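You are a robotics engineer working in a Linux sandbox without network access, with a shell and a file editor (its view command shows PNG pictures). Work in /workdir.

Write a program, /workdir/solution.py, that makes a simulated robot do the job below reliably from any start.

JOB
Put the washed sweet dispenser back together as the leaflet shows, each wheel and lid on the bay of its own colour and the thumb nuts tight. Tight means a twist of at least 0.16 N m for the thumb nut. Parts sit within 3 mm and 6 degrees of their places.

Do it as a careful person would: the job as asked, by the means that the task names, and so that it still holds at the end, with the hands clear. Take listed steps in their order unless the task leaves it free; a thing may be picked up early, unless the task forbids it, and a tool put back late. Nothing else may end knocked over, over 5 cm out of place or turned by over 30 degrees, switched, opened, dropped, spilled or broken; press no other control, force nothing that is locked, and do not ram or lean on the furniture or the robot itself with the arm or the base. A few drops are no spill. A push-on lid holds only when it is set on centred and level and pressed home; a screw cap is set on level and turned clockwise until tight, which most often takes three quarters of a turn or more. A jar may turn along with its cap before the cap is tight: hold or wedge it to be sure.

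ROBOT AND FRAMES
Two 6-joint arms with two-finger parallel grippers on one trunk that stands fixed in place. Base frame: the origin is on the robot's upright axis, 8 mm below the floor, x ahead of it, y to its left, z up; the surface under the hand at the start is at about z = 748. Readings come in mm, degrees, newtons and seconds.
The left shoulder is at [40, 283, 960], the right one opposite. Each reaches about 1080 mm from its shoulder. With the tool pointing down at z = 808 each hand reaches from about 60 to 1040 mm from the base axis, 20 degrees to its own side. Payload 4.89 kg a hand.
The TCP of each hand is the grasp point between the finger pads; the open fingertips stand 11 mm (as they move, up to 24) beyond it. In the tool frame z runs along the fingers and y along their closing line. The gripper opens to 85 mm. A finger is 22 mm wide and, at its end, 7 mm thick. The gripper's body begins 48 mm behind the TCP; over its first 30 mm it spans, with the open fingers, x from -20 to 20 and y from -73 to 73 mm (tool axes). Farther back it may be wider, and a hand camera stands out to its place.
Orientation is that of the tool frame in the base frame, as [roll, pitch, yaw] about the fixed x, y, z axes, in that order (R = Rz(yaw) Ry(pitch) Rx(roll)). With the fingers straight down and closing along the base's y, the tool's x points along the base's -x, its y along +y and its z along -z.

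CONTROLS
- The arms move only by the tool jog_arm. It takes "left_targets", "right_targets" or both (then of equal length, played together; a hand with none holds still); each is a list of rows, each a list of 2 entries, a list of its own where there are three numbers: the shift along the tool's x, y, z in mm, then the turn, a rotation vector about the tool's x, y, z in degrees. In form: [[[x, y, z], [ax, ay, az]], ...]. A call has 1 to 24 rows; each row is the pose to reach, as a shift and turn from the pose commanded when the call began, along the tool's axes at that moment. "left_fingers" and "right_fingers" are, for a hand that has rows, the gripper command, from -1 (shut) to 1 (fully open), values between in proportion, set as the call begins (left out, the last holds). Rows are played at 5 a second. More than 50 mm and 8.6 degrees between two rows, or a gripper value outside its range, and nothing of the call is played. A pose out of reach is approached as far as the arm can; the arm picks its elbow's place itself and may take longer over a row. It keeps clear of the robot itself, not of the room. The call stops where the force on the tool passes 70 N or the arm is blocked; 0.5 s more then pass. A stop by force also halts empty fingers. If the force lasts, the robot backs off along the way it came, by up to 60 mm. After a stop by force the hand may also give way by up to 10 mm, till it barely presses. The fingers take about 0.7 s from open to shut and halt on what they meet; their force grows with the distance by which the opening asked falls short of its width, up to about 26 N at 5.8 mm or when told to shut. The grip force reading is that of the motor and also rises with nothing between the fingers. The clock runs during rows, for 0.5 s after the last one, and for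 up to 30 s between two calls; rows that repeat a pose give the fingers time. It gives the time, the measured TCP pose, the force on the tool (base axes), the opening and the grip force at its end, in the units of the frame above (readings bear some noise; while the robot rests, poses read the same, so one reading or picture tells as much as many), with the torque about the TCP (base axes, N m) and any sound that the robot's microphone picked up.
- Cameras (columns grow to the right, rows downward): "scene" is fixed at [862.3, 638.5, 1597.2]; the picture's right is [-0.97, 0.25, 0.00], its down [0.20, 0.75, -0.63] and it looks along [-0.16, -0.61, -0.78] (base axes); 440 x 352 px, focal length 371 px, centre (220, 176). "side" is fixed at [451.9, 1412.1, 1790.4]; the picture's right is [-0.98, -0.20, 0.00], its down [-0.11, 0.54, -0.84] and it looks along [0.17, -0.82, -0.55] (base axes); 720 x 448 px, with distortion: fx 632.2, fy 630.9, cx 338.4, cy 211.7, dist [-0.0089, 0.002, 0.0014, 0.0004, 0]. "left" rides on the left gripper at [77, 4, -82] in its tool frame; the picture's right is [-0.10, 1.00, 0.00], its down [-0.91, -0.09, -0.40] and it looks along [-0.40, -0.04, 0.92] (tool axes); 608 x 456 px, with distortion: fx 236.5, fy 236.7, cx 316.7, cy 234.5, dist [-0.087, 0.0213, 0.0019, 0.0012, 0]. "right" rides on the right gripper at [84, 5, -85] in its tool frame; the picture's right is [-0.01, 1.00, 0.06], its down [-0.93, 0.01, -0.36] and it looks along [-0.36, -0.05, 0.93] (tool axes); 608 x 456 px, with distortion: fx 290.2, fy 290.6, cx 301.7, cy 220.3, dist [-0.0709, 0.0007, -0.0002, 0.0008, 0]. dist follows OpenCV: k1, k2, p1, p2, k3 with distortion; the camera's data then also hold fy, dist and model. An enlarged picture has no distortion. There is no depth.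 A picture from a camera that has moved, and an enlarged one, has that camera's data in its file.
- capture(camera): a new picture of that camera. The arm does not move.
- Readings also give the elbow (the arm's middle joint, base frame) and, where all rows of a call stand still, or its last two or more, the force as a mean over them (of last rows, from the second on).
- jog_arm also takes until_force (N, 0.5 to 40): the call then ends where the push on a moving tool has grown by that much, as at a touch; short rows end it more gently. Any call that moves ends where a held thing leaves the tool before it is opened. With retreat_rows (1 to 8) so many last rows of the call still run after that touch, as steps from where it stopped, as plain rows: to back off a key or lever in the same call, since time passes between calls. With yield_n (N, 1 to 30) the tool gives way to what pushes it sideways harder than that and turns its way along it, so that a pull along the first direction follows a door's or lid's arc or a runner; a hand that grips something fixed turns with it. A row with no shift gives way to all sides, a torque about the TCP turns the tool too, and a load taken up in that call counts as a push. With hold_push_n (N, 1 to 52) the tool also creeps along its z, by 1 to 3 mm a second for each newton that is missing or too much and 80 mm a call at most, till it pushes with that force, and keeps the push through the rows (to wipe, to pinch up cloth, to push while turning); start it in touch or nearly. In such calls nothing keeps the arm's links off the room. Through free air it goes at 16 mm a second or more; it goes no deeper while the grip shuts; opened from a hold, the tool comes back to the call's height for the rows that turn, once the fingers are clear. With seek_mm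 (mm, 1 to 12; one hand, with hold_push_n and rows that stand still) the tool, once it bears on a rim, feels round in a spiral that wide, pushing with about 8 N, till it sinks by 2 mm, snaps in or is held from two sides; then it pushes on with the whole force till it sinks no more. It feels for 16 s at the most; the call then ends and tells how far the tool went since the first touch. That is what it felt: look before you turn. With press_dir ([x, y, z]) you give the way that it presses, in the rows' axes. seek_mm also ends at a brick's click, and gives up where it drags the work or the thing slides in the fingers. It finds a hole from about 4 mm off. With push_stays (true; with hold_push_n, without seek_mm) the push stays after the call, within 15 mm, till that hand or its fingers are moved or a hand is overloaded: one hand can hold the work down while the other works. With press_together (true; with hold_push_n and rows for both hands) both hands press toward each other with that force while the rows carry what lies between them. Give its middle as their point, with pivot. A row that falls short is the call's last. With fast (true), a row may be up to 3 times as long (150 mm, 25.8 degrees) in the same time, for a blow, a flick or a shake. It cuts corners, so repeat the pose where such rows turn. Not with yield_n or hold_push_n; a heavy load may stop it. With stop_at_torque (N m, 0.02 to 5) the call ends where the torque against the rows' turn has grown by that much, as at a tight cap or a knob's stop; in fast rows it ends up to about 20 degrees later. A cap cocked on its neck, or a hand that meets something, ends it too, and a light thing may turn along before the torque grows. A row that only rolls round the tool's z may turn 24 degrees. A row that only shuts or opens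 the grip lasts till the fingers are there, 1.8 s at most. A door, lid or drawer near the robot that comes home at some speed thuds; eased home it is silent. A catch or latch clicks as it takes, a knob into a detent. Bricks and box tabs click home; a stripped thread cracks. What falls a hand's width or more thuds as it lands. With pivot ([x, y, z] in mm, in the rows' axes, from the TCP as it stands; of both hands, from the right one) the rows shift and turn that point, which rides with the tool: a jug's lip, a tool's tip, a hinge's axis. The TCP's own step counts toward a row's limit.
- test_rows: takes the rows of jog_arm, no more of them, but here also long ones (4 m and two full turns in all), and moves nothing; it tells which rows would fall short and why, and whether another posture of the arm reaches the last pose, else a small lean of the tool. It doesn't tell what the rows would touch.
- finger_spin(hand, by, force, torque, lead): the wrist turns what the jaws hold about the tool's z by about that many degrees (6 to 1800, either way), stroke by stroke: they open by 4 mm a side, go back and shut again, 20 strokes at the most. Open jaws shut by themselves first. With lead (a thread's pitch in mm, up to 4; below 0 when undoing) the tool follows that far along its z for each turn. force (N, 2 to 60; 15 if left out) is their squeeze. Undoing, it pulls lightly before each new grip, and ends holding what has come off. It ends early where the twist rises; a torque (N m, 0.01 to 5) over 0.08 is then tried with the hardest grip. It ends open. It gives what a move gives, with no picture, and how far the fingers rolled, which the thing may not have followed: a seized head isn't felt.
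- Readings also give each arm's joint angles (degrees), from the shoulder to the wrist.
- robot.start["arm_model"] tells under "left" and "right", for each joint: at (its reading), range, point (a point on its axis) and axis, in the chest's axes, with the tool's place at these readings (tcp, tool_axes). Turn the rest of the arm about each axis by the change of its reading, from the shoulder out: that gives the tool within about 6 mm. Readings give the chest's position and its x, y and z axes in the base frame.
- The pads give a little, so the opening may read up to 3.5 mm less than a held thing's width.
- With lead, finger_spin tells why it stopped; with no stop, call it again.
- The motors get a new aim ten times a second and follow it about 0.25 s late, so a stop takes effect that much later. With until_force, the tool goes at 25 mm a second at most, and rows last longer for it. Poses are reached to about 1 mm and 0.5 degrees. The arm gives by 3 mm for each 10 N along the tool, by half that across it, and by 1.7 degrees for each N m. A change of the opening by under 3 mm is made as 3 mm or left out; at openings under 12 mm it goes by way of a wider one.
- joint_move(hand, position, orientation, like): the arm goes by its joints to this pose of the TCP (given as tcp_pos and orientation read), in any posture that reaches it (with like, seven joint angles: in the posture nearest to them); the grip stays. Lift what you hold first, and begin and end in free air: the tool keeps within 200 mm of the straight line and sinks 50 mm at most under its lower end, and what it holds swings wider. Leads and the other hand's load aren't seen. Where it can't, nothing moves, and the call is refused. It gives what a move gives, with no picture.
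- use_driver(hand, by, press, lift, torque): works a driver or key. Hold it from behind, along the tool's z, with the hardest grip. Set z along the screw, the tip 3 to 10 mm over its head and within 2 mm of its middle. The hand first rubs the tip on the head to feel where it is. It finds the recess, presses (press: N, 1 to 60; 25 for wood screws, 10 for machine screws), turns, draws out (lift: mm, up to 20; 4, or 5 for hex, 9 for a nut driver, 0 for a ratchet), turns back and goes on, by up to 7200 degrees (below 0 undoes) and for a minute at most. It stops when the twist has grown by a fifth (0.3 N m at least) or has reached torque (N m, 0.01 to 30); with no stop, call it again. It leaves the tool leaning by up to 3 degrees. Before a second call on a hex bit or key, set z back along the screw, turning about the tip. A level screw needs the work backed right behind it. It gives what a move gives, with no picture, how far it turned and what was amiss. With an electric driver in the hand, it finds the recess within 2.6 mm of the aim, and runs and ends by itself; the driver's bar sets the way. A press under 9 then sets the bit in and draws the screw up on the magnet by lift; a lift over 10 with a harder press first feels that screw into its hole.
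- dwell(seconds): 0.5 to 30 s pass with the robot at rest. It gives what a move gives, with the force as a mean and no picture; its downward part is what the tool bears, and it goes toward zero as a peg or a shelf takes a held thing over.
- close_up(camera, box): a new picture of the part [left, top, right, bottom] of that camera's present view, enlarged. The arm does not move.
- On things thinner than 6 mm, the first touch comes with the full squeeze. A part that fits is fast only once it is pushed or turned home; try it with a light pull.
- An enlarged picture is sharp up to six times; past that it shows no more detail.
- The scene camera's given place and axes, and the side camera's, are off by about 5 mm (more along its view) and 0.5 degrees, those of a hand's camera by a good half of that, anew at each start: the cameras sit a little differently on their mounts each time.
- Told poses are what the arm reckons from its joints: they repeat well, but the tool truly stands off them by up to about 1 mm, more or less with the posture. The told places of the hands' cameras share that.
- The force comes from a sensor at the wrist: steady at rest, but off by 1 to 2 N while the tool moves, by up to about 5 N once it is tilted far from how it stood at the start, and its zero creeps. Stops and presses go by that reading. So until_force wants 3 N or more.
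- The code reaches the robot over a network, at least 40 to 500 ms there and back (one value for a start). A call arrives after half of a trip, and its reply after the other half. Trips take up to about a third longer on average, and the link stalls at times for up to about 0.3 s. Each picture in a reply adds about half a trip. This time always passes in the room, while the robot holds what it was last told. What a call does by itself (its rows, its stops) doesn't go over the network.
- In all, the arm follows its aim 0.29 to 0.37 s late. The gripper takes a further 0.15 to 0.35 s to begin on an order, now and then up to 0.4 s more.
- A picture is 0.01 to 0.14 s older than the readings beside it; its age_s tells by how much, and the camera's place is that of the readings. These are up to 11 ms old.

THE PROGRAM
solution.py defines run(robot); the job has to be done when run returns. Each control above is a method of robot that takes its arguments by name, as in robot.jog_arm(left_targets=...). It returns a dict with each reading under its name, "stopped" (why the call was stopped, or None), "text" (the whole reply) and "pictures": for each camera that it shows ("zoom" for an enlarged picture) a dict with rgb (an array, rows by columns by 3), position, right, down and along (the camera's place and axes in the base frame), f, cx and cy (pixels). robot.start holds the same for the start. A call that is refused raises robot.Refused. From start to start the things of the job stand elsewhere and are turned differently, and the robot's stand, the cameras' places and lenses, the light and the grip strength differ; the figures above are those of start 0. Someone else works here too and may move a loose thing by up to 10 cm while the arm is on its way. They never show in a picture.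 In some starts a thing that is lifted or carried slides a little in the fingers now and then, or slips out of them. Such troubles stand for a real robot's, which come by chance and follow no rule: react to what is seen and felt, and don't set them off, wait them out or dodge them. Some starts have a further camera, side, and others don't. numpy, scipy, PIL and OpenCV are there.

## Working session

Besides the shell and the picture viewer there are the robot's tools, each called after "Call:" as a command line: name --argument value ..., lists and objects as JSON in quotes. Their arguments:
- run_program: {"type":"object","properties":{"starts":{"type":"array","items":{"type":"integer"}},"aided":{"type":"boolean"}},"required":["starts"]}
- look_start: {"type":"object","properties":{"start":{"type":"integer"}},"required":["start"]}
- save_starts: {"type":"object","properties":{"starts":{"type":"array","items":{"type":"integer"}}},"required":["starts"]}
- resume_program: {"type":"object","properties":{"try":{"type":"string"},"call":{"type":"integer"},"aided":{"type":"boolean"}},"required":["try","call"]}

Start 0 reads:
time_s: 0.0
left_tcp_pos: [516.5, 217.6, 1087.6]
left_orientation: [180.0, 0.0, -180.0]
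left_contact_force: [0.0, 0.0, 0.0]
left_wrist_torque: [0.0, 0.0, 0.0]
left_width: 85.2
left_gripper_force: 0.1
left_joint angles: [8.3, -1.0, 0.0, 99.1, 98.1, 90.0, 8.3]
left_elbow: [51.9, 414.0, 1385.2]
right_tcp_pos: [660.5, -264.0, 1078.3]
right_orientation: [180.0, 0.0, 179.9]
right_contact_force: [0.0, 0.0, 0.0]
right_wrist_torque: [0.0, 0.0, 0.0]
right_width: 85.2
right_gripper_force: 0.0
right_joint angles: [2.1, 16.0, 0.0, 81.1, 97.1, 90.0, 2.2]
right_elbow: [176.1, -409.0, 1369.0]
chest position: [-0.2, -0.1, 960.0]
chest axes: [[1.0, -0.0003, 0.0], [0.0003, 1.0, 0.0], [0.0, 0.0, 1.0]]
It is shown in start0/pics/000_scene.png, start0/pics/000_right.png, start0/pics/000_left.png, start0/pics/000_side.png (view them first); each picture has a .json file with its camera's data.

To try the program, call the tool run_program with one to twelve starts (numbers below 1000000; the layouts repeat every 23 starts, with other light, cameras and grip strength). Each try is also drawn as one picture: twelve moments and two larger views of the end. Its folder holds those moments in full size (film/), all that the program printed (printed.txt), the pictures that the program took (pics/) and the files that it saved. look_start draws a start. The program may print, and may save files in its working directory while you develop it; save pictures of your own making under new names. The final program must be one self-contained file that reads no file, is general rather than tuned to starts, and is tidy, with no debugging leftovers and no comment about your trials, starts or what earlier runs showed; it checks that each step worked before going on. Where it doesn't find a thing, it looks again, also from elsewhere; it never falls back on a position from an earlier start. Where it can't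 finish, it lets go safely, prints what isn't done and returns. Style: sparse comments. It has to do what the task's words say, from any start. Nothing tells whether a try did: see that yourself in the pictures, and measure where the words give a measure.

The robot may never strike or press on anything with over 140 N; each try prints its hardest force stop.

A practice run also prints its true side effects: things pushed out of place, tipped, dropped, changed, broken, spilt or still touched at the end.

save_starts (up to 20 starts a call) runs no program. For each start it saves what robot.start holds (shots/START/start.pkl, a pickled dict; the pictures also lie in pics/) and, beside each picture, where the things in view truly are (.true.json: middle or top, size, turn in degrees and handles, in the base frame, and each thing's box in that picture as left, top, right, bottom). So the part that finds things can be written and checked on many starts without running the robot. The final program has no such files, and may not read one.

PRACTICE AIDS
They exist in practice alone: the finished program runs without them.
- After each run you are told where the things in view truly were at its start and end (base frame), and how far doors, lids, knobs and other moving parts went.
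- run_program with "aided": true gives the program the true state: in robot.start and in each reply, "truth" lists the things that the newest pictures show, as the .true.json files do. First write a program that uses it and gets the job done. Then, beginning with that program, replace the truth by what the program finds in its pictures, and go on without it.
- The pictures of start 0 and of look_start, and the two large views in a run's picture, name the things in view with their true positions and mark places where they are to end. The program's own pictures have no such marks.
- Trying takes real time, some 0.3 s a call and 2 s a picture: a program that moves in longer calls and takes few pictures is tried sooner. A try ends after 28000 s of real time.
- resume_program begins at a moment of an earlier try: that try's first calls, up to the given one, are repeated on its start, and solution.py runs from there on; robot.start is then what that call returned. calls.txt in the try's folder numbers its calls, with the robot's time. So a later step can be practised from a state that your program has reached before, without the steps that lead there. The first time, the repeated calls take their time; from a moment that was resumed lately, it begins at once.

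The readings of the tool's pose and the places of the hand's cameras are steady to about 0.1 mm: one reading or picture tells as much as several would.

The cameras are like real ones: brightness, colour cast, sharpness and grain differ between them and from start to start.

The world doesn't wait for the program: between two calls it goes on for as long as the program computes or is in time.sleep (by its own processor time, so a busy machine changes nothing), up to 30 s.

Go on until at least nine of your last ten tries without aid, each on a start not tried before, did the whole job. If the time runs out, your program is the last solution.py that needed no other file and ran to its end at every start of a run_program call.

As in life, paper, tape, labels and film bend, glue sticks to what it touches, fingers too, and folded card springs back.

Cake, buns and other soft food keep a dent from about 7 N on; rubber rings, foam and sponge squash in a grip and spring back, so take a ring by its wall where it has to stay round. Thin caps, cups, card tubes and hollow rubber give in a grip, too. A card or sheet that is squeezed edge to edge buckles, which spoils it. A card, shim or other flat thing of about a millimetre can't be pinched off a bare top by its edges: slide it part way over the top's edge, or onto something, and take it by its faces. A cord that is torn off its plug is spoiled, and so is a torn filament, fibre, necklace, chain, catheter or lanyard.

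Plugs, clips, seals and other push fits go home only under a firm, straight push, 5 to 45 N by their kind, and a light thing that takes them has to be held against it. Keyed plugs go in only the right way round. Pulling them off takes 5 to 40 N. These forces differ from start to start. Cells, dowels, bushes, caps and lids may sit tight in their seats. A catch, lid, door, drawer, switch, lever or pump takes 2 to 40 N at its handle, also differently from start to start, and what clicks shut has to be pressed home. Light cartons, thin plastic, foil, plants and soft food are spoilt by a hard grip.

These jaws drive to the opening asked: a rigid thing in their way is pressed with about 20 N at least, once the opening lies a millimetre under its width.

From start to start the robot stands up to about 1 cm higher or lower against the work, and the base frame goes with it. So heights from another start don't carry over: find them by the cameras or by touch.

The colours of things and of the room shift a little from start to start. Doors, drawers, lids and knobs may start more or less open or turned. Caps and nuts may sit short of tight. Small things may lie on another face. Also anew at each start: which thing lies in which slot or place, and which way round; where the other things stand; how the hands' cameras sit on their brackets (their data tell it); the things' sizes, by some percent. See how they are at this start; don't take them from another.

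```bash
cd /workdir; ls -laR . | head -50; cat start0/pics/*.json | head -200
```

```text
.:
total 16
drwxr-xr-x  4 agent agent 4096 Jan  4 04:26 .
drwxr-xr-x 22 root  root  4096 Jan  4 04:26 ..
drwxr-xr-x  2 agent agent 4096 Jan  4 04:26 pics
drwxr-xr-x  3 agent agent 4096 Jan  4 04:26 start0

./pics:
total 8
drwxr-xr-x 2 agent agent 4096 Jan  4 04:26 .
drwxr-xr-x 4 agent agent 4096 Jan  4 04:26 ..

./start0:
total 12
drwxr-xr-x 3 agent agent 4096 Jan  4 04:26 .
drwxr-xr-x 4 agent agent 4096 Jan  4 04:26 ..
drwxr-xr-x 2 agent agent 4096 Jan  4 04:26 pics

./start0/pics:
total 1552
drwxr-xr-x 2 agent agent   4096 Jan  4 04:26 .
drwxr-xr-x 3 agent agent   4096 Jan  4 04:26 ..
-rw-r--r-- 1 agent agent    274 Jan  1  1970 000_left.json
-rw-r--r-- 1 agent agent 407950 Jan  1  1970 000_left.png
-rw-r--r-- 1 agent agent    277 Jan  1  1970 000_right.json
-rw-r--r-- 1 agent agent 353298 Jan  1  1970 000_right.png
-rw-r--r-- 1 agent agent    196 Jan  1  1970 000_scene.json
-rw-r--r-- 1 agent agent 255255 Jan  1  1970 000_scene.png
-rw-r--r-- 1 agent agent    274 Jan  1  1970 000_side.json
-rw-r--r-- 1 agent agent 538020 Jan  1  1970 000_side.png
{"position": [438.7, 222.5, 1169.4], "right": [0.099, 0.9951, -0.0009], "down": [0.9113, -0.0903, 0.4018], "along": [0.3998, -0.0406, -0.9157], "f": 236.5, "cx": 316.7, "cy": 234.5, "fy": 236.7, "dist": [-0.087, 0.0213, 0.0019, 0.0012, 0], "model": "radial", "age_s": 0.051}{"position": [577.3, -259.4, 1163.0], "right": [0.0086, 0.9984, -0.0553], "down": [0.9331, 0.0118, 0.3596], "along": [0.3596, -0.0547, -0.9315], "f": 290.2, "cx": 301.7, "cy": 220.3, "fy": 290.6, "dist": [-0.0709, 0.0007, -0.0002, 0.0008, 0], "model": "radial", "age_s": 0.046}{"position": [862.3, 638.5, 1597.2], "right": [-0.9671, 0.2543, 0.0], "down": [0.1978, 0.7523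, -0.6284], "along": [-0.1598, -0.6078, -0.7779], "f": 371.4, "cx": 220.0, "cy": 176.0, "age_s": 0.093}{"position": [451.9, 1412.1, 1790.4], "right": [-0.9791, -0.2035, 0.0], "down": [-0.1113, 0.5355, -0.8372], "along": [0.1704, -0.8196, -0.547], "f": 632.2, "cx": 338.4, "cy": 211.7, "fy": 630.9, "dist": [-0.0089, 0.002, 0.0014, 0.0004, 0], "model": "radial", "age_s": 0.068}
```

View /workdir/start0/pics/000_scene.png

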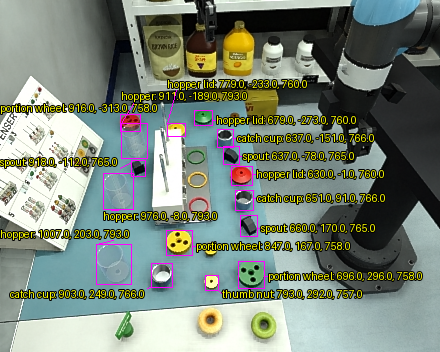

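View /workdir/start0/pics/000_right.png

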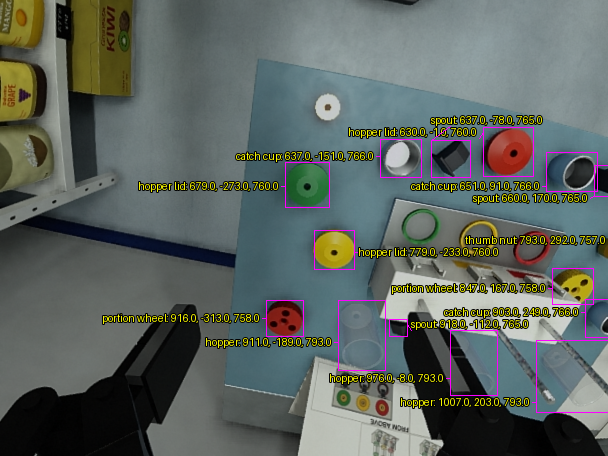

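View /workdir/start0/pics/000_left.png

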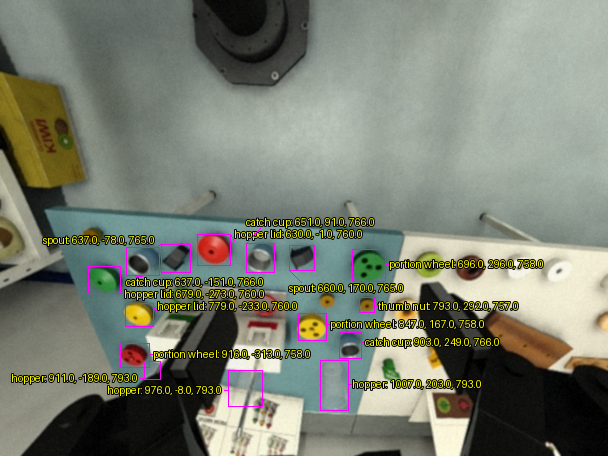

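View /workdir/start0/pics/000_side.png

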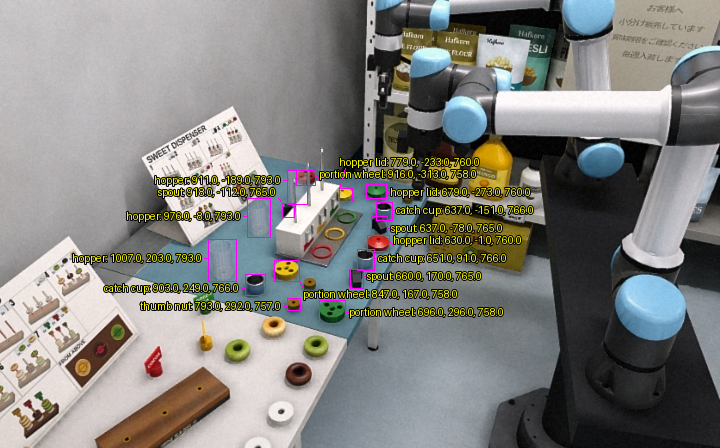

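Call:
save_starts --starts '[0,1,2,3,4,5,6,7,8,9,10,11,12,13,14,15,16,17,18,19]'

```text
shots/0: start.pkl, pics/000_scene.true.json, pics/000_right.true.json, pics/000_left.true.json, pics/000_side.true.json
shots/1: start.pkl, pics/000_scene.true.json, pics/000_right.true.json, pics/000_left.true.json, pics/000_side.true.json
shots/2: start.pkl, pics/000_scene.true.json, pics/000_right.true.json, pics/000_left.true.json, pics/000_side.true.json
shots/3: start.pkl, pics/000_scene.true.json, pics/000_right.true.json, pics/000_left.true.json, pics/000_side.true.json
shots/4: start.pkl, pics/000_scene.true.json, pics/000_right.true.json, pics/000_left.true.json, pics/000_side.true.json
shots/5: start.pkl, pics/000_scene.true.json, pics/000_right.true.json, pics/000_left.true.json, pics/000_side.true.json
shots/6: start.pkl, pics/000_scene.true.json, pics/000_right.true.json, pics/000_left.true.json, pics/000_side.true.json
shots/7: start.pkl, pics/000_scene.true.json, pics/000_right.true.json, pics/000_left.true.json, pics/000_side.true.json
shots/8: start.pkl, pics/000_scene.true.json, pics/000_right.true.json, pics/000_left.true.json, pics/000_side.true.json
shots/9: start.pkl, pics/000_scene.true.json, pics/000_right.true.json, pics/000_left.true.json, pics/000_side.true.json
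shots/10: start.pkl, pics/000_scene.true.json, pics/000_right.true.json, pics/000_left.true.json, pics/000_side.true.json
shots/11: start.pkl, pics/000_scene.true.json, pics/000_right.true.json, pics/000_left.true.json, pics/000_side.true.json
shots/12: start.pkl, pics/000_scene.true.json, pics/000_right.true.json, pics/000_left.true.json, pics/000_side.true.json
shots/13: start.pkl, pics/000_scene.true.json, pics/000_right.true.json, pics/000_left.true.json, pics/000_side.true.json
shots/14: start.pkl, pics/000_scene.true.json, pics/000_right.true.json, pics/000_left.true.json, pics/000_side.true.json
shots/15: start.pkl, pics/000_scene.true.json, pics/000_right.true.json, pics/000_left.true.json, pics/000_side.true.json
shots/16: start.pkl, pics/000_scene.true.json, pics/000_right.true.json, pics/000_left.true.json, pics/000_side.true.json
shots/17: start.pkl, pics/000_scene.true.json, pics/000_right.true.json, pics/000_left.true.json, pics/000_side.true.json
shots/18: start.pkl, pics/000_scene.true.json, pics/000_right.true.json, pics/000_left.true.json, pics/000_side.true.json
shots/19: start.pkl, pics/000_scene.true.json, pics/000_right.true.json, pics/000_left.true.json, pics/000_side.true.json
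```

```bash
cd /workdir; ls -R shots | head -40; nproc; free -g; python3 -c "import cv2, scipy, numpy; print(cv2.__version__, scipy.__version__, numpy.__version__)"; pip list 2>/dev/null
```

```text
shots:
0
1
10
11
12
13
14
15
16
17
18
19
2
3
4
5
6
7
8
9

shots/0:
pics
start.pkl

shots/0/pics:
000_left.json
000_left.png
000_left.true.json
000_right.json
000_right.png
000_right.true.json
000_scene.json
000_scene.png
000_scene.true.json
000_side.json
000_side.png
000_side.true.json

2
               total        used        free      shared  buff/cache   available
Mem:               3           0           3           0           0           3
Swap:              0           0           0
4.12.0 1.16.1 2.3.5
```

```bash
cd /workdir; python3 -c "
import json,pickle
for c in ['scene','right','left','side']:
    d=json.load(open(f'shots/0/pics/000_{c}.true.json'))
    print(c, type(d))
    if c=='scene':
        print(json.dumps(d)[:6000])
s=pickle.load(open('shots/0/start.pkl','rb'))
for k,v in s.items():
    if k!='pictures': print(k, v)
print({k:list(v.keys()) for k,v in s['pictures'].items()})
"
```

```text
scene <class 'dict'>
{"time_s": 0.0, "things": [{"name": "catch cup", "centre": [637.0, -151.0, 766.0], "size": [48.0, 47.0, 36.0], "yaw": 17.0, "tilt": 0, "foot_top_z": [748.0, 784.0], "box": [217, 129, 233, 147]}, {"name": "spout", "centre": [918.0, -112.0, 765.0], "size": [33.0, 38.0, 34.0], "yaw": 17.0, "tilt": 0, "foot_top_z": [748.0, 782.0], "box": [131, 160, 145, 176]}, {"name": "portion wheel", "centre": [916.0, -313.0, 758.0], "size": [62.0, 62.0, 19.0], "yaw": 168.0, "tilt": 0, "foot_top_z": [748.0, 767.0], "box": [120, 114, 140, 131]}, {"name": "hopper", "centre": [976.0, -8.0, 793.0], "size": [61.0, 61.0, 90.0], "yaw": -56.0, "tilt": 0, "foot_top_z": [748.0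, 838.0], "box": [103, 173, 133, 209]}, {"name": "hopper lid", "centre": [630.0, -1.0, 760.0], "size": [62.0, 62.0, 24.0], "yaw": -58.0, "tilt": 0, "foot_top_z": [748.0, 773.0], "box": [231, 166, 252, 185]}, {"name": "catch cup", "centre": [903.0, 249.0, 766.0], "size": [48.0, 47.0, 36.0], "yaw": 23.0, "tilt": 0, "foot_top_z": [748.0, 784.0], "box": [151, 263, 172, 287]}, {"name": "spout", "centre": [660.0, 170.0, 765.0], "size": [33.0, 38.0, 34.0], "yaw": -165.0, "tilt": 0, "foot_top_z": [748.0, 782.0], "box": [240, 215, 257, 236]}, {"name": "portion wheel", "centre": [847.0, 167.0, 758.0], "size": [62.0, 62.0, 19.0], "yaw": -92.0, "tilt": 0, "foot_top_z": [748.0, 767.0], "box": [166, 230, 192, 255]}, {"name": "hopper", "centre": [911.0, -189.0, 793.0], "size": [61.0, 61.0, 90.0], "yaw": 139.0, "tilt": 0, "foot_top_z": [748.0, 838.0], "box": [121, 123, 147, 158]}, {"name": "hopper lid", "centre": [779.0, -233.0, 760.0], "size": [62.0, 62.0, 24.0], "yaw": -115.0, "tilt": 0, "foot_top_z": [748.0, 773.0], "box": [167, 123, 185, 136]}, {"name": "catch cup", "centre": [651.0, 91.0, 766.0], "size": [48.0, 47.0, 36.0], "yaw": 9.0, "tilt": 0, "foot_top_z": [748.0, 784.0], "box": [235, 190, 253, 210]}, {"name": "spout", "centre": [637.0, -78.0, 765.0], "size": [33.0, 38.0, 34.0], "yaw": -139.0, "tilt": 0, "foot_top_z": [748.0, 782.0], "box": [223, 146, 239, 164]}, {"name": "portion wheel", "centre": [696.0, 296.0, 758.0], "size": [62.0, 62.0, 19.0], "yaw": -34.0, "tilt": 0, "foot_top_z": [748.0, 767.0], "box": [238, 261, 264, 288]}, {"name": "hopper", "centre": [1007.0, 203.0, 793.0], "size": [61.0, 61.0, 90.0], "yaw": 78.0, "tilt": 0, "foot_top_z": [748.0, 838.0], "box": [96, 244, 131, 284]}, {"name": "hopper lid", "centre": [679.0, -273.0, 760.0], "size": [62.0, 62.0, 24.0], "yaw":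 142.0, "tilt": 0, "foot_top_z": [748.0, 773.0], "box": [194, 110, 212, 125]}, {"name": "thumb nut", "centre": [793.0, 292.0, 757.0], "size": [32.0, 32.0, 17.0], "yaw": -29.0, "tilt": 0, "foot_top_z": [748.0, 765.0], "box": [205, 275, 218, 290]}]}
right <class 'dict'>
left <class 'dict'>
side <class 'dict'>
stopped None
text time_s: 0.0
left_tcp_pos: [516.5, 217.6, 1087.6]
left_orientation: [180.0, 0.0, -180.0]
left_contact_force: [0.0, 0.0, 0.0]
left_wrist_torque: [0.0, 0.0, 0.0]
left_width: 85.2
left_gripper_force: 0.1
left_joint angles: [8.3, -1.0, 0.0, 99.1, 98.1, 90.0, 8.3]
left_elbow: [51.9, 414.0, 1385.2]
right_tcp_pos: [660.5, -264.0, 1078.3]
right_orientation: [180.0, 0.0, 179.9]
right_contact_force: [0.0, 0.0, 0.0]
right_wrist_torque: [0.0, 0.0, 0.0]
right_width: 85.2
right_gripper_force: 0.0
right_joint angles: [2.1, 16.0, 0.0, 81.1, 97.1, 90.0, 2.2]
right_elbow: [176.1, -409.0, 1369.0]
chest position: [-0.2, -0.1, 960.0]
chest axes: [[1.0, -0.0003, 0.0], [0.0003, 1.0, 0.0], [0.0, 0.0, 1.0]]
time_s 0.0
left_tcp_pos [516.5, 217.6, 1087.6]
left_orientation [180.0, 0.0, -180.0]
left_contact_force [0.0, 0.0, 0.0]
left_wrist_torque [0.0, 0.0, 0.0]
left_width 85.2
left_gripper_force 0.1
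left_joint angles [8.3, -1.0, 0.0, 99.1, 98.1, 90.0, 8.3]
left_elbow [51.9, 414.0, 1385.2]
right_tcp_pos [660.5, -264.0, 1078.3]
right_orientation [180.0, 0.0, 179.9]
right_contact_force [0.0, 0.0, 0.0]
right_wrist_torque [0.0, 0.0, 0.0]
right_width 85.2
right_gripper_force 0.0
right_joint angles [2.1, 16.0, 0.0, 81.1, 97.1, 90.0, 2.2]
right_elbow [176.1, -409.0, 1369.0]
chest position [-0.2, -0.1, 960.0]
chest axes [[1.0, -0.0003, 0.0], [0.0003, 1.0, 0.0], [0.0, 0.0, 1.0]]
arm_model {'left': {'at': [8.32, -0.97, 0.0, 99.09, 98.14, 89.98, 8.33], 'range': [[-170.0, 170.0], [-95.0, 112.0], [0.0, 0.0], [2.0, 164.0], [-66.0, 273.0], [-170.0, 170.0], [-175.0, 175.0]], 'point': [[60.0, 420.0, 0.0], [40.0, 283.4, 0.0], [40.0, 283.4, 0.0], [51.8, 414.1, 424.9], [435.8, 358.0, 369.6], [417.5, 232.3, 369.6], [516.4, 217.8, 269.6]], 'axis': [[0.0, 0.0, -1.0], [0.1447, 0.9895, 0.0], [0.0, 0.0, 0.0], [0.1447, 0.9895, 0.0], [-0.1447, -0.9895, 0.0], [0.9895, -0.1447, 0.0004], [-0.0003, 0.0005, 1.0]], 'slides': [False, False, False, False, False, False, False], 'tcp': [516.5, 217.7, 127.6], 'tool_axes': [[-1.0, -0.0001, -0.0003], [-0.0001, 1.0, -0.0005], [0.0003, -0.0005, -1.0]]}, 'right': {'at': [2.09, 15.96, 0.0, 81.12, 97.1, 89.96, 2.16], 'range': [[-170.0, 170.0], [-95.0, 112.0], [0.0, 0.0], [2.0, 164.0], [-66.0, 273.0], [-170.0, 170.0], [-175.0, 175.0]], 'point': [[60.0, -420.0, 0.0], [55.0, -282.1, 0.0], [55.0, -282.1, 0.0], [176.6, -408.8, 408.6], [565.3, -394.6, 360.3], [560.7, -267.7, 360.3], [660.7, -264.0, 260.3]], 'axis': [[0.0, 0.0, 1.0], [-0.0364, 0.9993, 0.0], [0.0, 0.0, 0.0], [-0.0364, 0.9993, 0.0], [0.0364, -0.9993, 0.0], [-0.9993, -0.0364, -0.0003], [0.0003, 0.0007, -1.0]], 'slides': [False, False, False, False, False, False, False], 'tcp': [660.7, -263.9, 118.2], 'tool_axes':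 [[-1.0, 0.0012, -0.0003], [0.0012, 1.0, 0.0007], [0.0003, 0.0007, -1.0]]}}
{'scene': ['position', 'right', 'down', 'along', 'f', 'cx', 'cy', 'age_s', 'rgb'], 'right': ['position', 'right', 'down', 'along', 'f', 'cx', 'cy', 'fy', 'dist', 'model', 'age_s', 'rgb'], 'left': ['position', 'right', 'down', 'along', 'f', 'cx', 'cy', 'fy', 'dist', 'model', 'age_s', 'rgb'], 'side': ['position', 'right', 'down', 'along', 'f', 'cx', 'cy', 'fy', 'dist', 'model', 'age_s', 'rgb']}
```

```bash
cd /workdir; ls shots/*/pics/*side.png; cat shots/0/pics/000_side.true.json | head -c 3000
```

```text
shots/0/pics/000_side.png
shots/1/pics/000_side.png
shots/10/pics/000_side.png
shots/11/pics/000_side.png
shots/12/pics/000_side.png
shots/13/pics/000_side.png
shots/14/pics/000_side.png
shots/15/pics/000_side.png
shots/16/pics/000_side.png
shots/17/pics/000_side.png
shots/18/pics/000_side.png
shots/19/pics/000_side.png
shots/2/pics/000_side.png
shots/3/pics/000_side.png
shots/4/pics/000_side.png
shots/5/pics/000_side.png
shots/6/pics/000_side.png
shots/7/pics/000_side.png
shots/8/pics/000_side.png
shots/9/pics/000_side.png
{"time_s": 0.0, "things": [{"name": "catch cup", "centre": [637.0, -151.0, 766.0], "size": [48.0, 47.0, 36.0], "yaw": 17.0, "tilt": 0, "foot_top_z": [748.0, 784.0], "box": [376, 202, 392, 220]}, {"name": "spout", "centre": [918.0, -112.0, 765.0], "size": [33.0, 38.0, 34.0], "yaw": 17.0, "tilt": 0, "foot_top_z": [748.0, 782.0], "box": [282, 203, 294, 217]}, {"name": "portion wheel", "centre": [916.0, -313.0, 758.0], "size": [62.0, 62.0, 19.0], "yaw": 168.0, "tilt": 0, "foot_top_z": [748.0, 767.0], "box": [296, 170, 315, 185]}, {"name": "hopper", "centre": [976.0, -8.0, 793.0], "size": [61.0, 61.0, 90.0], "yaw": -56.0, "tilt": 0, "foot_top_z": [748.0, 838.0], "box": [247, 198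, 270, 237]}, {"name": "hopper lid", "centre": [630.0, -1.0, 760.0], "size": [62.0, 62.0, 24.0], "yaw": -58.0, "tilt": 0, "foot_top_z": [748.0, 773.0], "box": [367, 235, 389, 251]}, {"name": "catch cup", "centre": [903.0, 249.0, 766.0], "size": [48.0, 47.0, 36.0], "yaw": 23.0, "tilt": 0, "foot_top_z": [748.0, 784.0], "box": [245, 274, 265, 295]}, {"name": "spout", "centre": [660.0, 170.0, 765.0], "size": [33.0, 38.0, 34.0], "yaw": -165.0, "tilt": 0, "foot_top_z": [748.0, 782.0], "box": [350, 269, 363, 288]}, {"name": "portion wheel", "centre": [847.0, 167.0, 758.0], "size": [62.0, 62.0, 19.0], "yaw": -92.0, "tilt": 0, "foot_top_z": [748.0, 767.0], "box": [274, 260, 299, 281]}, {"name": "hopper", "centre": [911.0, -189.0, 793.0], "size": [61.0, 61.0, 90.0], "yaw": 139.0, "tilt": 0, "foot_top_z": [748.0, 838.0], "box": [287, 170, 307, 204]}, {"name": "hopper lid", "centre": [779.0, -233.0, 760.0], "size": [62.0, 62.0, 24.0], "yaw": -115.0, "tilt": 0, "foot_top_z": [748.0, 773.0], "box": [339, 188, 352, 201]}, {"name": "catch cup", "centre": [651.0, 91.0, 766.0], "size": [48.0, 47.0, 36.0], "yaw": 9.0, "tilt": 0, "foot_top_z": [748.0, 784.0], "box": [357, 249, 374, 270]}, {"name": "spout", "centre": [637.0, -78.0, 765.0], "size": [33.0, 38.0, 34.0], "yaw": -139.0, "tilt": 0, "foot_top_z": [748.0, 782.0], "box": [371, 216, 387, 235]}, {"name": "portion wheel", "centre": [696.0, 296.0, 758.0], "size": [62.0, 62.0, 19.0], "yaw": -34.0, "tilt": 0, "foot_top_z": [748.0, 767.0], "box": [319, 300, 345, 323]}, {"name": "hopper", "centre": [1007.0, 203.0, 793.0], "size": [61.0, 61.0, 90.0], "yaw": 78.0, "tilt": 0, "foot_top_z": [748.0, 838.0], "box": [208, 239, 236, 281]}, {"name": "hopper lid", "centre": [679.0, -273.0, 760.0], "size": [62.0, 62.0, 24.0], "yaw": 142.0, "tilt": 0, "foot_top_z":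 [748.0, 773.0], "box": [366, 184, 386, 198]}, {"name": "thumb nut", "centre": [793.0, 292.0, 757.0], "size": [32.0, 32.0, 17.0], "yaw": -29.0, "tilt": 0, "foot_top_z": [748.0, 765.0], "box": [287, 298, 300, 310]}]}
```

```bash
cd /workdir; mkdir -p tmp; cat > tmp/mont.py <<'E'
import cv2, numpy as np, sys
def mont(files, out, cols, scale=1.0):
    ims=[cv2.imread(f) if isinstance(f,str) else f for f in files]
    ims=[cv2.resize(i,None,fx=scale,fy=scale,interpolation=cv2.INTER_CUBIC if scale>1 else cv2.INTER_AREA) for i in ims]
    h=max(i.shape[0] for i in ims); w=max(i.shape[1] for i in ims)
    rows=(len(ims)+cols-1)//cols
    M=np.zeros((rows*h,cols*w,3),np.uint8)
    for k,i in enumerate(ims):
        r,c=divmod(k,cols); M[r*h:r*h+i.shape[0],c*w:c*w+i.shape[1]]=i
    cv2.imwrite(out,M)
if __name__=='__main__':
    mont(sys.argv[4:],sys.argv[1],int(sys.argv[2]),float(sys.argv[3]))
E
python3 tmp/mont.py tmp/a.png 4 1 shots/{0,1,2,3,4,5,6,7,8,9,10,11}/pics/000_scene.png
python3 tmp/mont.py tmp/b.png 1 2.2 shots/0/pics/000_side.png
python3 tmp/mont.py tmp/c.png 1 2.2 shots/0/pics/000_right.png
```

```text
(no output)
```

View /workdir/tmp/a.png

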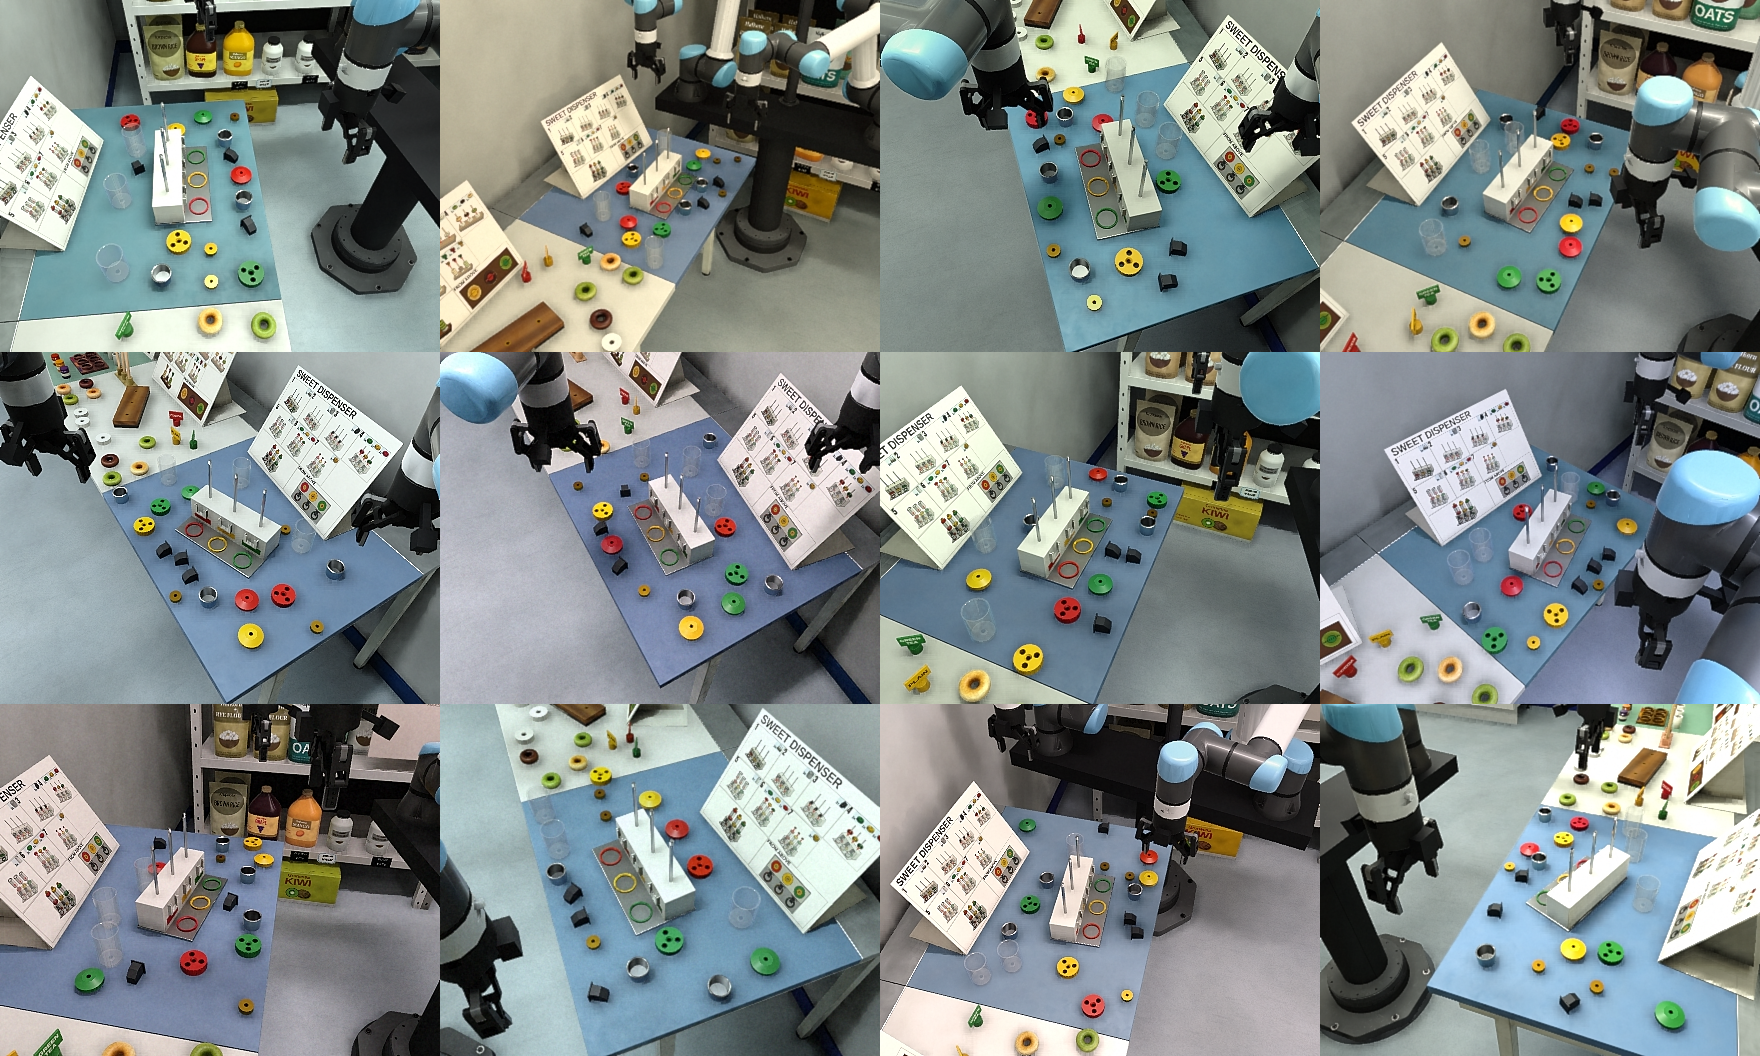

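View /workdir/tmp/b.png

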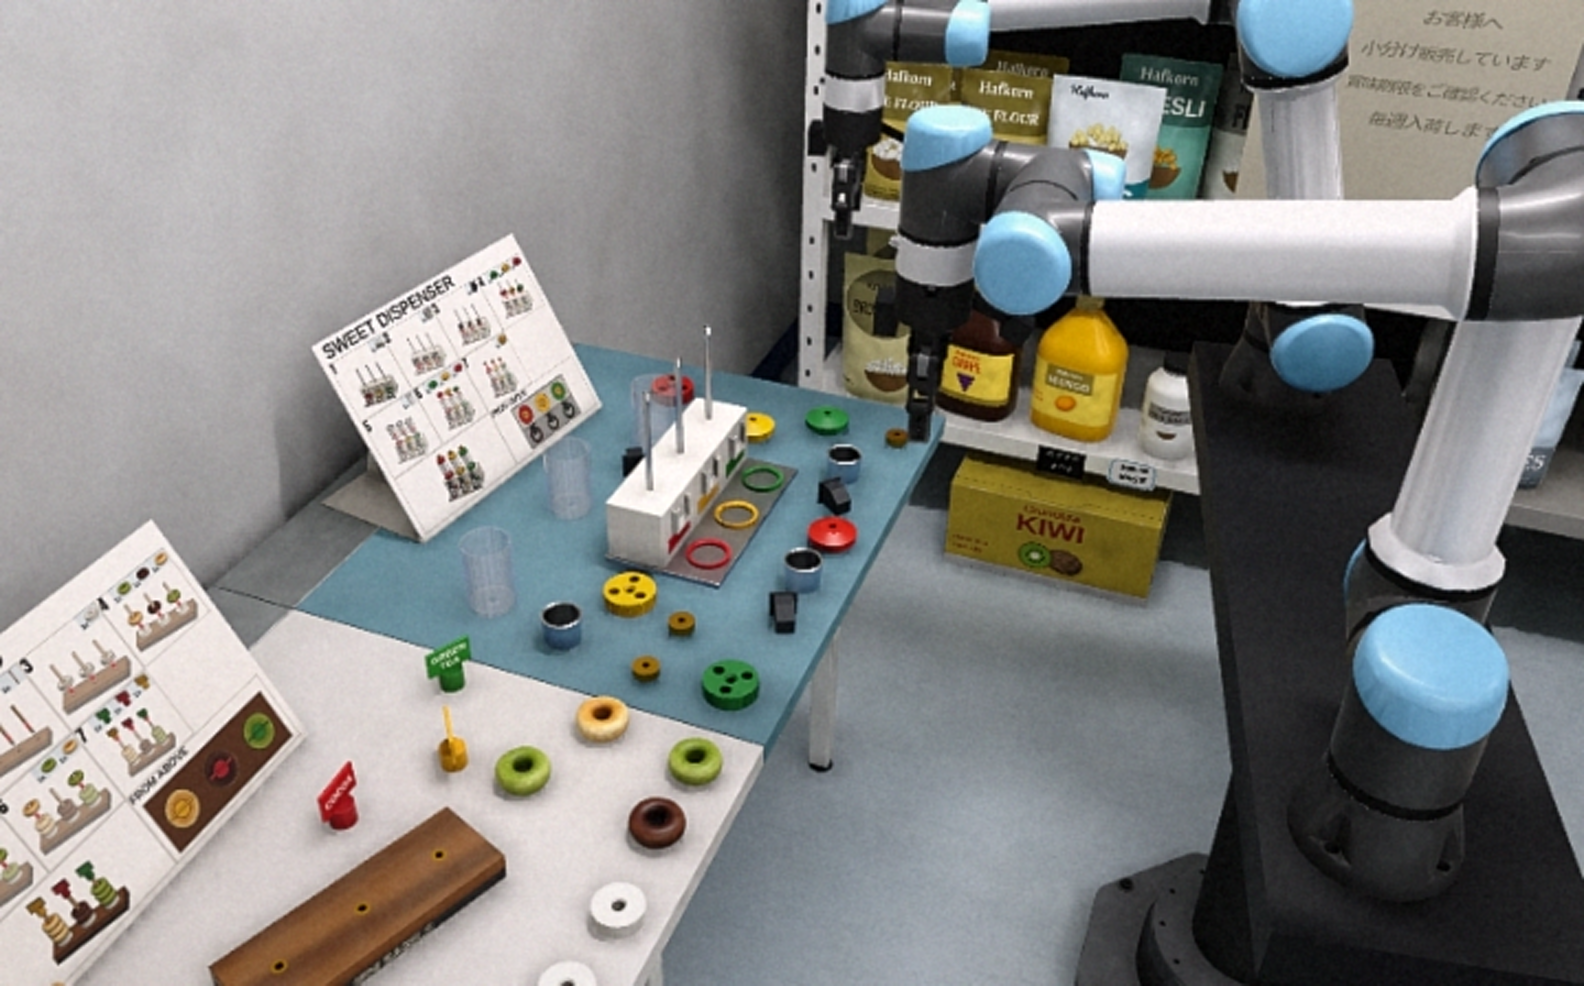

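```bash
cd /workdir; cat > solution.py <<'E'
import numpy as np
from scipy.spatial.transform import Rotation as Rot
def run(robot):
    r=robot.close_up(camera='side', box=[135,100,285,255]); print(r['text'])
    print({k:(v if k!='rgb' else v.shape) for k,v in r['pictures']['zoom'].items()})
    r=robot.close_up(camera='side', box=[265,140,385,270])
    r=robot.close_up(camera='right', box=[360,180,580,350])
    print(robot.start.get('truth'))
    r=robot.jog_arm(right_targets=[[[0,20,0],[0,0,0]],[[0,40,0],[0,0,0]]]); print(r['text']); print(r.keys(), r['pictures'].keys())
E
```

```text
(no output)
```

Call:
run_program --starts '[0]' --aided true

```text
start 0: the program ran to its end; ended at 2 s after 4 calls; force stops 0; side effects: none; picture: runs/002_start0/film.png
truly, at the start (base frame, mm): catch cup middle [637.0, -151.0, 766.0], turned 17.0 degrees; spout middle [918.0, -112.0, 765.0], turned 17.0 degrees; portion wheel middle [916.0, -313.0, 758.0], turned 168.0 degrees; hopper middle [976.0, -8.0, 793.0], turned -56.0 degrees; hopper lid middle [630.0, -1.0, 760.0], turned -58.0 degrees; catch cup middle [903.0, 249.0, 766.0], turned 23.0 degrees; spout middle [660.0, 170.0, 765.0], turned -165.0 degrees; portion wheel middle [847.0, 167.0, 758.0], turned -92.0 degrees; hopper middle [911.0, -189.0, 793.0], turned 139.0 degrees; hopper lid middle [779.0, -233.0, 760.0], turned -115.0 degrees; catch cup middle [651.0, 91.0, 766.0], turned 9.0 degrees; spout middle [637.0, -78.0, 765.0], turned -139.0 degrees; portion wheel middle [696.0, 296.0, 758.0], turned -34.0 degrees; hopper middle [1007.0, 203.0, 793.0], turned 78.0 degrees; hopper lid middle [679.0, -273.0, 760.0], turned 142.0 degrees; thumb nut middle [793.0, 292.0, 757.0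], turned -29.0 degrees
truly, at the end (base frame, mm): catch cup middle [637.0, -151.0, 766.0], turned 17.0 degrees; spout middle [918.0, -112.0, 765.0], turned 17.0 degrees; portion wheel middle [916.0, -313.0, 758.0], turned 168.0 degrees; hopper middle [976.0, -8.0, 793.0], turned -56.0 degrees; hopper lid middle [630.0, -1.0, 760.0], turned -58.0 degrees; catch cup middle [903.0, 249.0, 766.0], turned 23.0 degrees; spout middle [660.0, 170.0, 765.0], turned -165.0 degrees; portion wheel middle [847.0, 167.0, 758.0], turned -92.0 degrees; hopper middle [911.0, -189.0, 793.0], turned 139.0 degrees; hopper lid middle [779.0, -233.0, 760.0], turned -115.0 degrees; catch cup middle [651.0, 91.0, 766.0], turned 9.0 degrees; spout middle [637.0, -78.0, 765.0], turned -139.0 degrees; portion wheel middle [696.0, 296.0, 758.0], turned -34.0 degrees; hopper middle [1007.0, 203.0, 793.0], turned 78.0 degrees; hopper lid middle [679.0, -273.0, 760.0], turned 142.0 degrees; thumb nut middle [793.0, 292.0, 757.0], turned -29.0 degrees
': [748.0, 782.0]}, {'name': 'portion wheel', 'centre': [847.0, 167.0, 758.0], 'size': [62.0, 62.0, 19.0], 'yaw': -92.0, 'tilt': 0, 'foot_top_z': [748.0, 767.0]}, {'name': 'hopper', 'centre': [911.0, -189.0, 793.0], 'size': [61.0, 61.0, 90.0], 'yaw': 139.0, 'tilt': 0, 'foot_top_z': [748.0, 838.0]}, {'name': 'hopper lid', 'centre': [779.0, -233.0, 760.0], 'size': [62.0, 62.0, 24.0], 'yaw': -115.0, 'tilt': 0, 'foot_top_z': [748.0, 773.0]}, {'name': 'catch cup', 'centre': [651.0, 91.0, 766.0], 'size': [48.0, 47.0, 36.0], 'yaw': 9.0, 'tilt': 0, 'foot_top_z': [748.0, 784.0]}, {'name': 'spout', 'centre': [637.0, -78.0, 765.0], 'size': [33.0, 38.0, 34.0], 'yaw': -139.0, 'tilt': 0, 'foot_top_z': [748.0, 782.0]}, {'name': 'portion wheel', 'centre': [696.0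, 296.0, 758.0], 'size': [62.0, 62.0, 19.0], 'yaw': -34.0, 'tilt': 0, 'foot_top_z': [748.0, 767.0]}, {'name': 'hopper', 'centre': [1007.0, 203.0, 793.0], 'size': [61.0, 61.0, 90.0], 'yaw': 78.0, 'tilt': 0, 'foot_top_z': [748.0, 838.0]}, {'name': 'hopper lid', 'centre': [679.0, -273.0, 760.0], 'size': [62.0, 62.0, 24.0], 'yaw': 142.0, 'tilt': 0, 'foot_top_z': [748.0, 773.0]}, {'name': 'thumb nut', 'centre': [793.0, 292.0, 757.0], 'size': [32.0, 32.0, 17.0], 'yaw': -29.0, 'tilt': 0, 'foot_top_z': [748.0, 765.0]}]
time_s: 1.5
left_tcp_pos: [516.6, 217.5, 1087.6]
left_orientation: [180.0, 0.0, -180.0]
left_contact_force: [-0.2, 0.2, 0.1]
left_wrist_torque: [-0.03, -0.02, 0.0]
left_width: 85.2
left_gripper_force: 0.0
left_joint angles: [8.3, -0.9, 0.0, 99.1, 98.1, 90.0, 8.3]
left_elbow: [51.9, 414.0, 1385.2]
right_tcp_pos: [660.4, -223.4, 1078.1]
right_orientation: [180.0, 0.0, 179.9]
right_contact_force: [-0.8, -0.4, 0.8]
right_wrist_torque: [0.06, -0.11, 0.01]
right_width: 85.2
right_gripper_force: 0.1
right_joint angles: [5.9, 17.5, 0.0, 79.1, 96.6, 90.0, 6.0]
right_elbow: [187.1, -399.9, 1365.0]
right joints allow a turn about the tool's z of: [170.0, -180.0]
chest position: [-0.2, -0.1, 960.0]
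chest axes: [[1.0, 0.0, 0.0], [0.0, 1.0, 0.0], [0.0, 0.0, 1.0]]
dict_keys(['stopped', 'text', 'time_s', 'left_tcp_pos', 'left_orientation', 'left_contact_force', 'left_wrist_torque', 'left_width', 'left_gripper_force', 'left_joint angles', 'left_elbow', 'right_tcp_pos', 'right_orientation', 'right_contact_force', 'right_wrist_torque', 'right_width', 'right_gripper_force', 'right_joint angles', 'right_elbow', "right joints allow a turn about the tool's z of", 'chest position', 'chest axes', 'truth', 'pictures']) dict_keys([])
```

```bash
cd /workdir; ls -R runs | head -60; cat runs/002_start0/calls.txt; head -c 2500 runs/002_start0/printed.txt
```

```text
runs:
002_start0

runs/002_start0:
calls.txt
film
film.png
pics
printed.txt
solution.py

runs/002_start0/film:
00_0s.png
01_0s.png
02_0s.png
03_0s.png
04_0s.png
05_0s.png
06_2s.png
07_2s.png
08_2s.png
09_2s.png
10_2s.png
11_2s.png

runs/002_start0/pics:
000_left.json
000_left.png
000_right.json
000_right.png
000_scene.json
000_scene.png
000_side.json
000_side.png
001_zoom.json
001_zoom.png
002_zoom.json
002_zoom.png
003_zoom.json
003_zoom.png
1 0.1 s close_up
2 0.2 s close_up
3 0.3 s close_up
4 1.5 s jog_arm
2.89 times; it has an f, cx and cy of its own
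{'position': array([ 451.9, 1412.1, 1790.4]), 'right': array([-0.9791, -0.2035,  0.    ]), 'down': array([-0.1113,  0.5355, -0.8372]), 'along': array([ 0.1704, -0.8196, -0.547 ]), 'f': 1827.6, 'cx': 731.7, 'cy': 324.5, 'age_s': 0.071, 'rgb': (450, 720, 3)}
[{'name': 'catch cup', 'centre': [637.0, -151.0, 766.0], 'size': [48.0, 47.0, 36.0], 'yaw': 17.0, 'tilt': 0, 'foot_top_z': [748.0, 784.0]}, {'name': 'spout', 'centre': [918.0, -112.0, 765.0], 'size': [33.0, 38.0, 34.0], 'yaw': 17.0, 'tilt': 0, 'foot_top_z': [748.0, 782.0]}, {'name': 'portion wheel', 'centre': [916.0, -313.0, 758.0], 'size': [62.0, 62.0, 19.0], 'yaw': 168.0, 'tilt': 0, 'foot_top_z': [748.0, 767.0]}, {'name': 'hopper', 'centre': [976.0, -8.0, 793.0], 'size': [61.0, 61.0, 90.0], 'yaw': -56.0, 'tilt': 0, 'foot_top_z': [748.0, 838.0]}, {'name': 'hopper lid', 'centre': [630.0, -1.0, 760.0], 'size': [62.0, 62.0, 24.0], 'yaw': -58.0, 'tilt': 0, 'foot_top_z': [748.0, 773.0]}, {'name': 'catch cup', 'centre': [903.0, 249.0, 766.0], 'size': [48.0, 47.0, 36.0], 'yaw': 23.0, 'tilt': 0, 'foot_top_z': [748.0, 784.0]}, {'name': 'spout', 'centre': [660.0, 170.0, 765.0], 'size': [33.0, 38.0, 34.0], 'yaw': -165.0, 'tilt': 0, 'foot_top_z': [748.0, 782.0]}, {'name': 'portion wheel', 'centre': [847.0, 167.0, 758.0], 'size': [62.0, 62.0, 19.0], 'yaw': -92.0, 'tilt': 0, 'foot_top_z': [748.0, 767.0]}, {'name': 'hopper', 'centre': [911.0, -189.0, 793.0], 'size': [61.0, 61.0, 90.0], 'yaw': 139.0, 'tilt': 0, 'foot_top_z': [748.0, 838.0]}, {'name': 'hopper lid', 'centre': [779.0, -233.0, 760.0], 'size': [62.0, 62.0, 24.0], 'yaw': -115.0, 'tilt': 0, 'foot_top_z': [748.0, 773.0]}, {'name': 'catch cup', 'centre': [651.0, 91.0, 766.0], 'size': [48.0, 47.0, 36.0], 'yaw': 9.0, 'tilt': 0, 'foot_top_z': [748.0, 784.0]}, {'name': 'spout', 'centre':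 [637.0, -78.0, 765.0], 'size': [33.0, 38.0, 34.0], 'yaw': -139.0, 'tilt': 0, 'foot_top_z': [748.0, 782.0]}, {'name': 'portion wheel', 'centre': [696.0, 296.0, 758.0], 'size': [62.0, 62.0, 19.0], 'yaw': -34.0, 'tilt': 0, 'foot_top_z': [748.0, 767.0]}, {'name': 'hopper', 'centre': [1007.0, 203.0, 793.0], 'size': [61.0, 61.0, 90.0], 'yaw': 78.0, 'tilt': 0, 'foot_top_z': [748.0, 838.0]}, {'name': 'hopper lid', 'centre': [679.0, -273.0, 760.0], 'size': [62.0, 62.0, 24.0], 'yaw': 142.0, 'tilt': 0, 'foot_top_z': [748.0, 773.0]}, {'name': 'thumb nut', 'centre': [793.0, 292.0, 757.0], 'size': [32.0, 32.0, 17.0], 'yaw': -29.0, 'tilt': 0, 'foot_to
```

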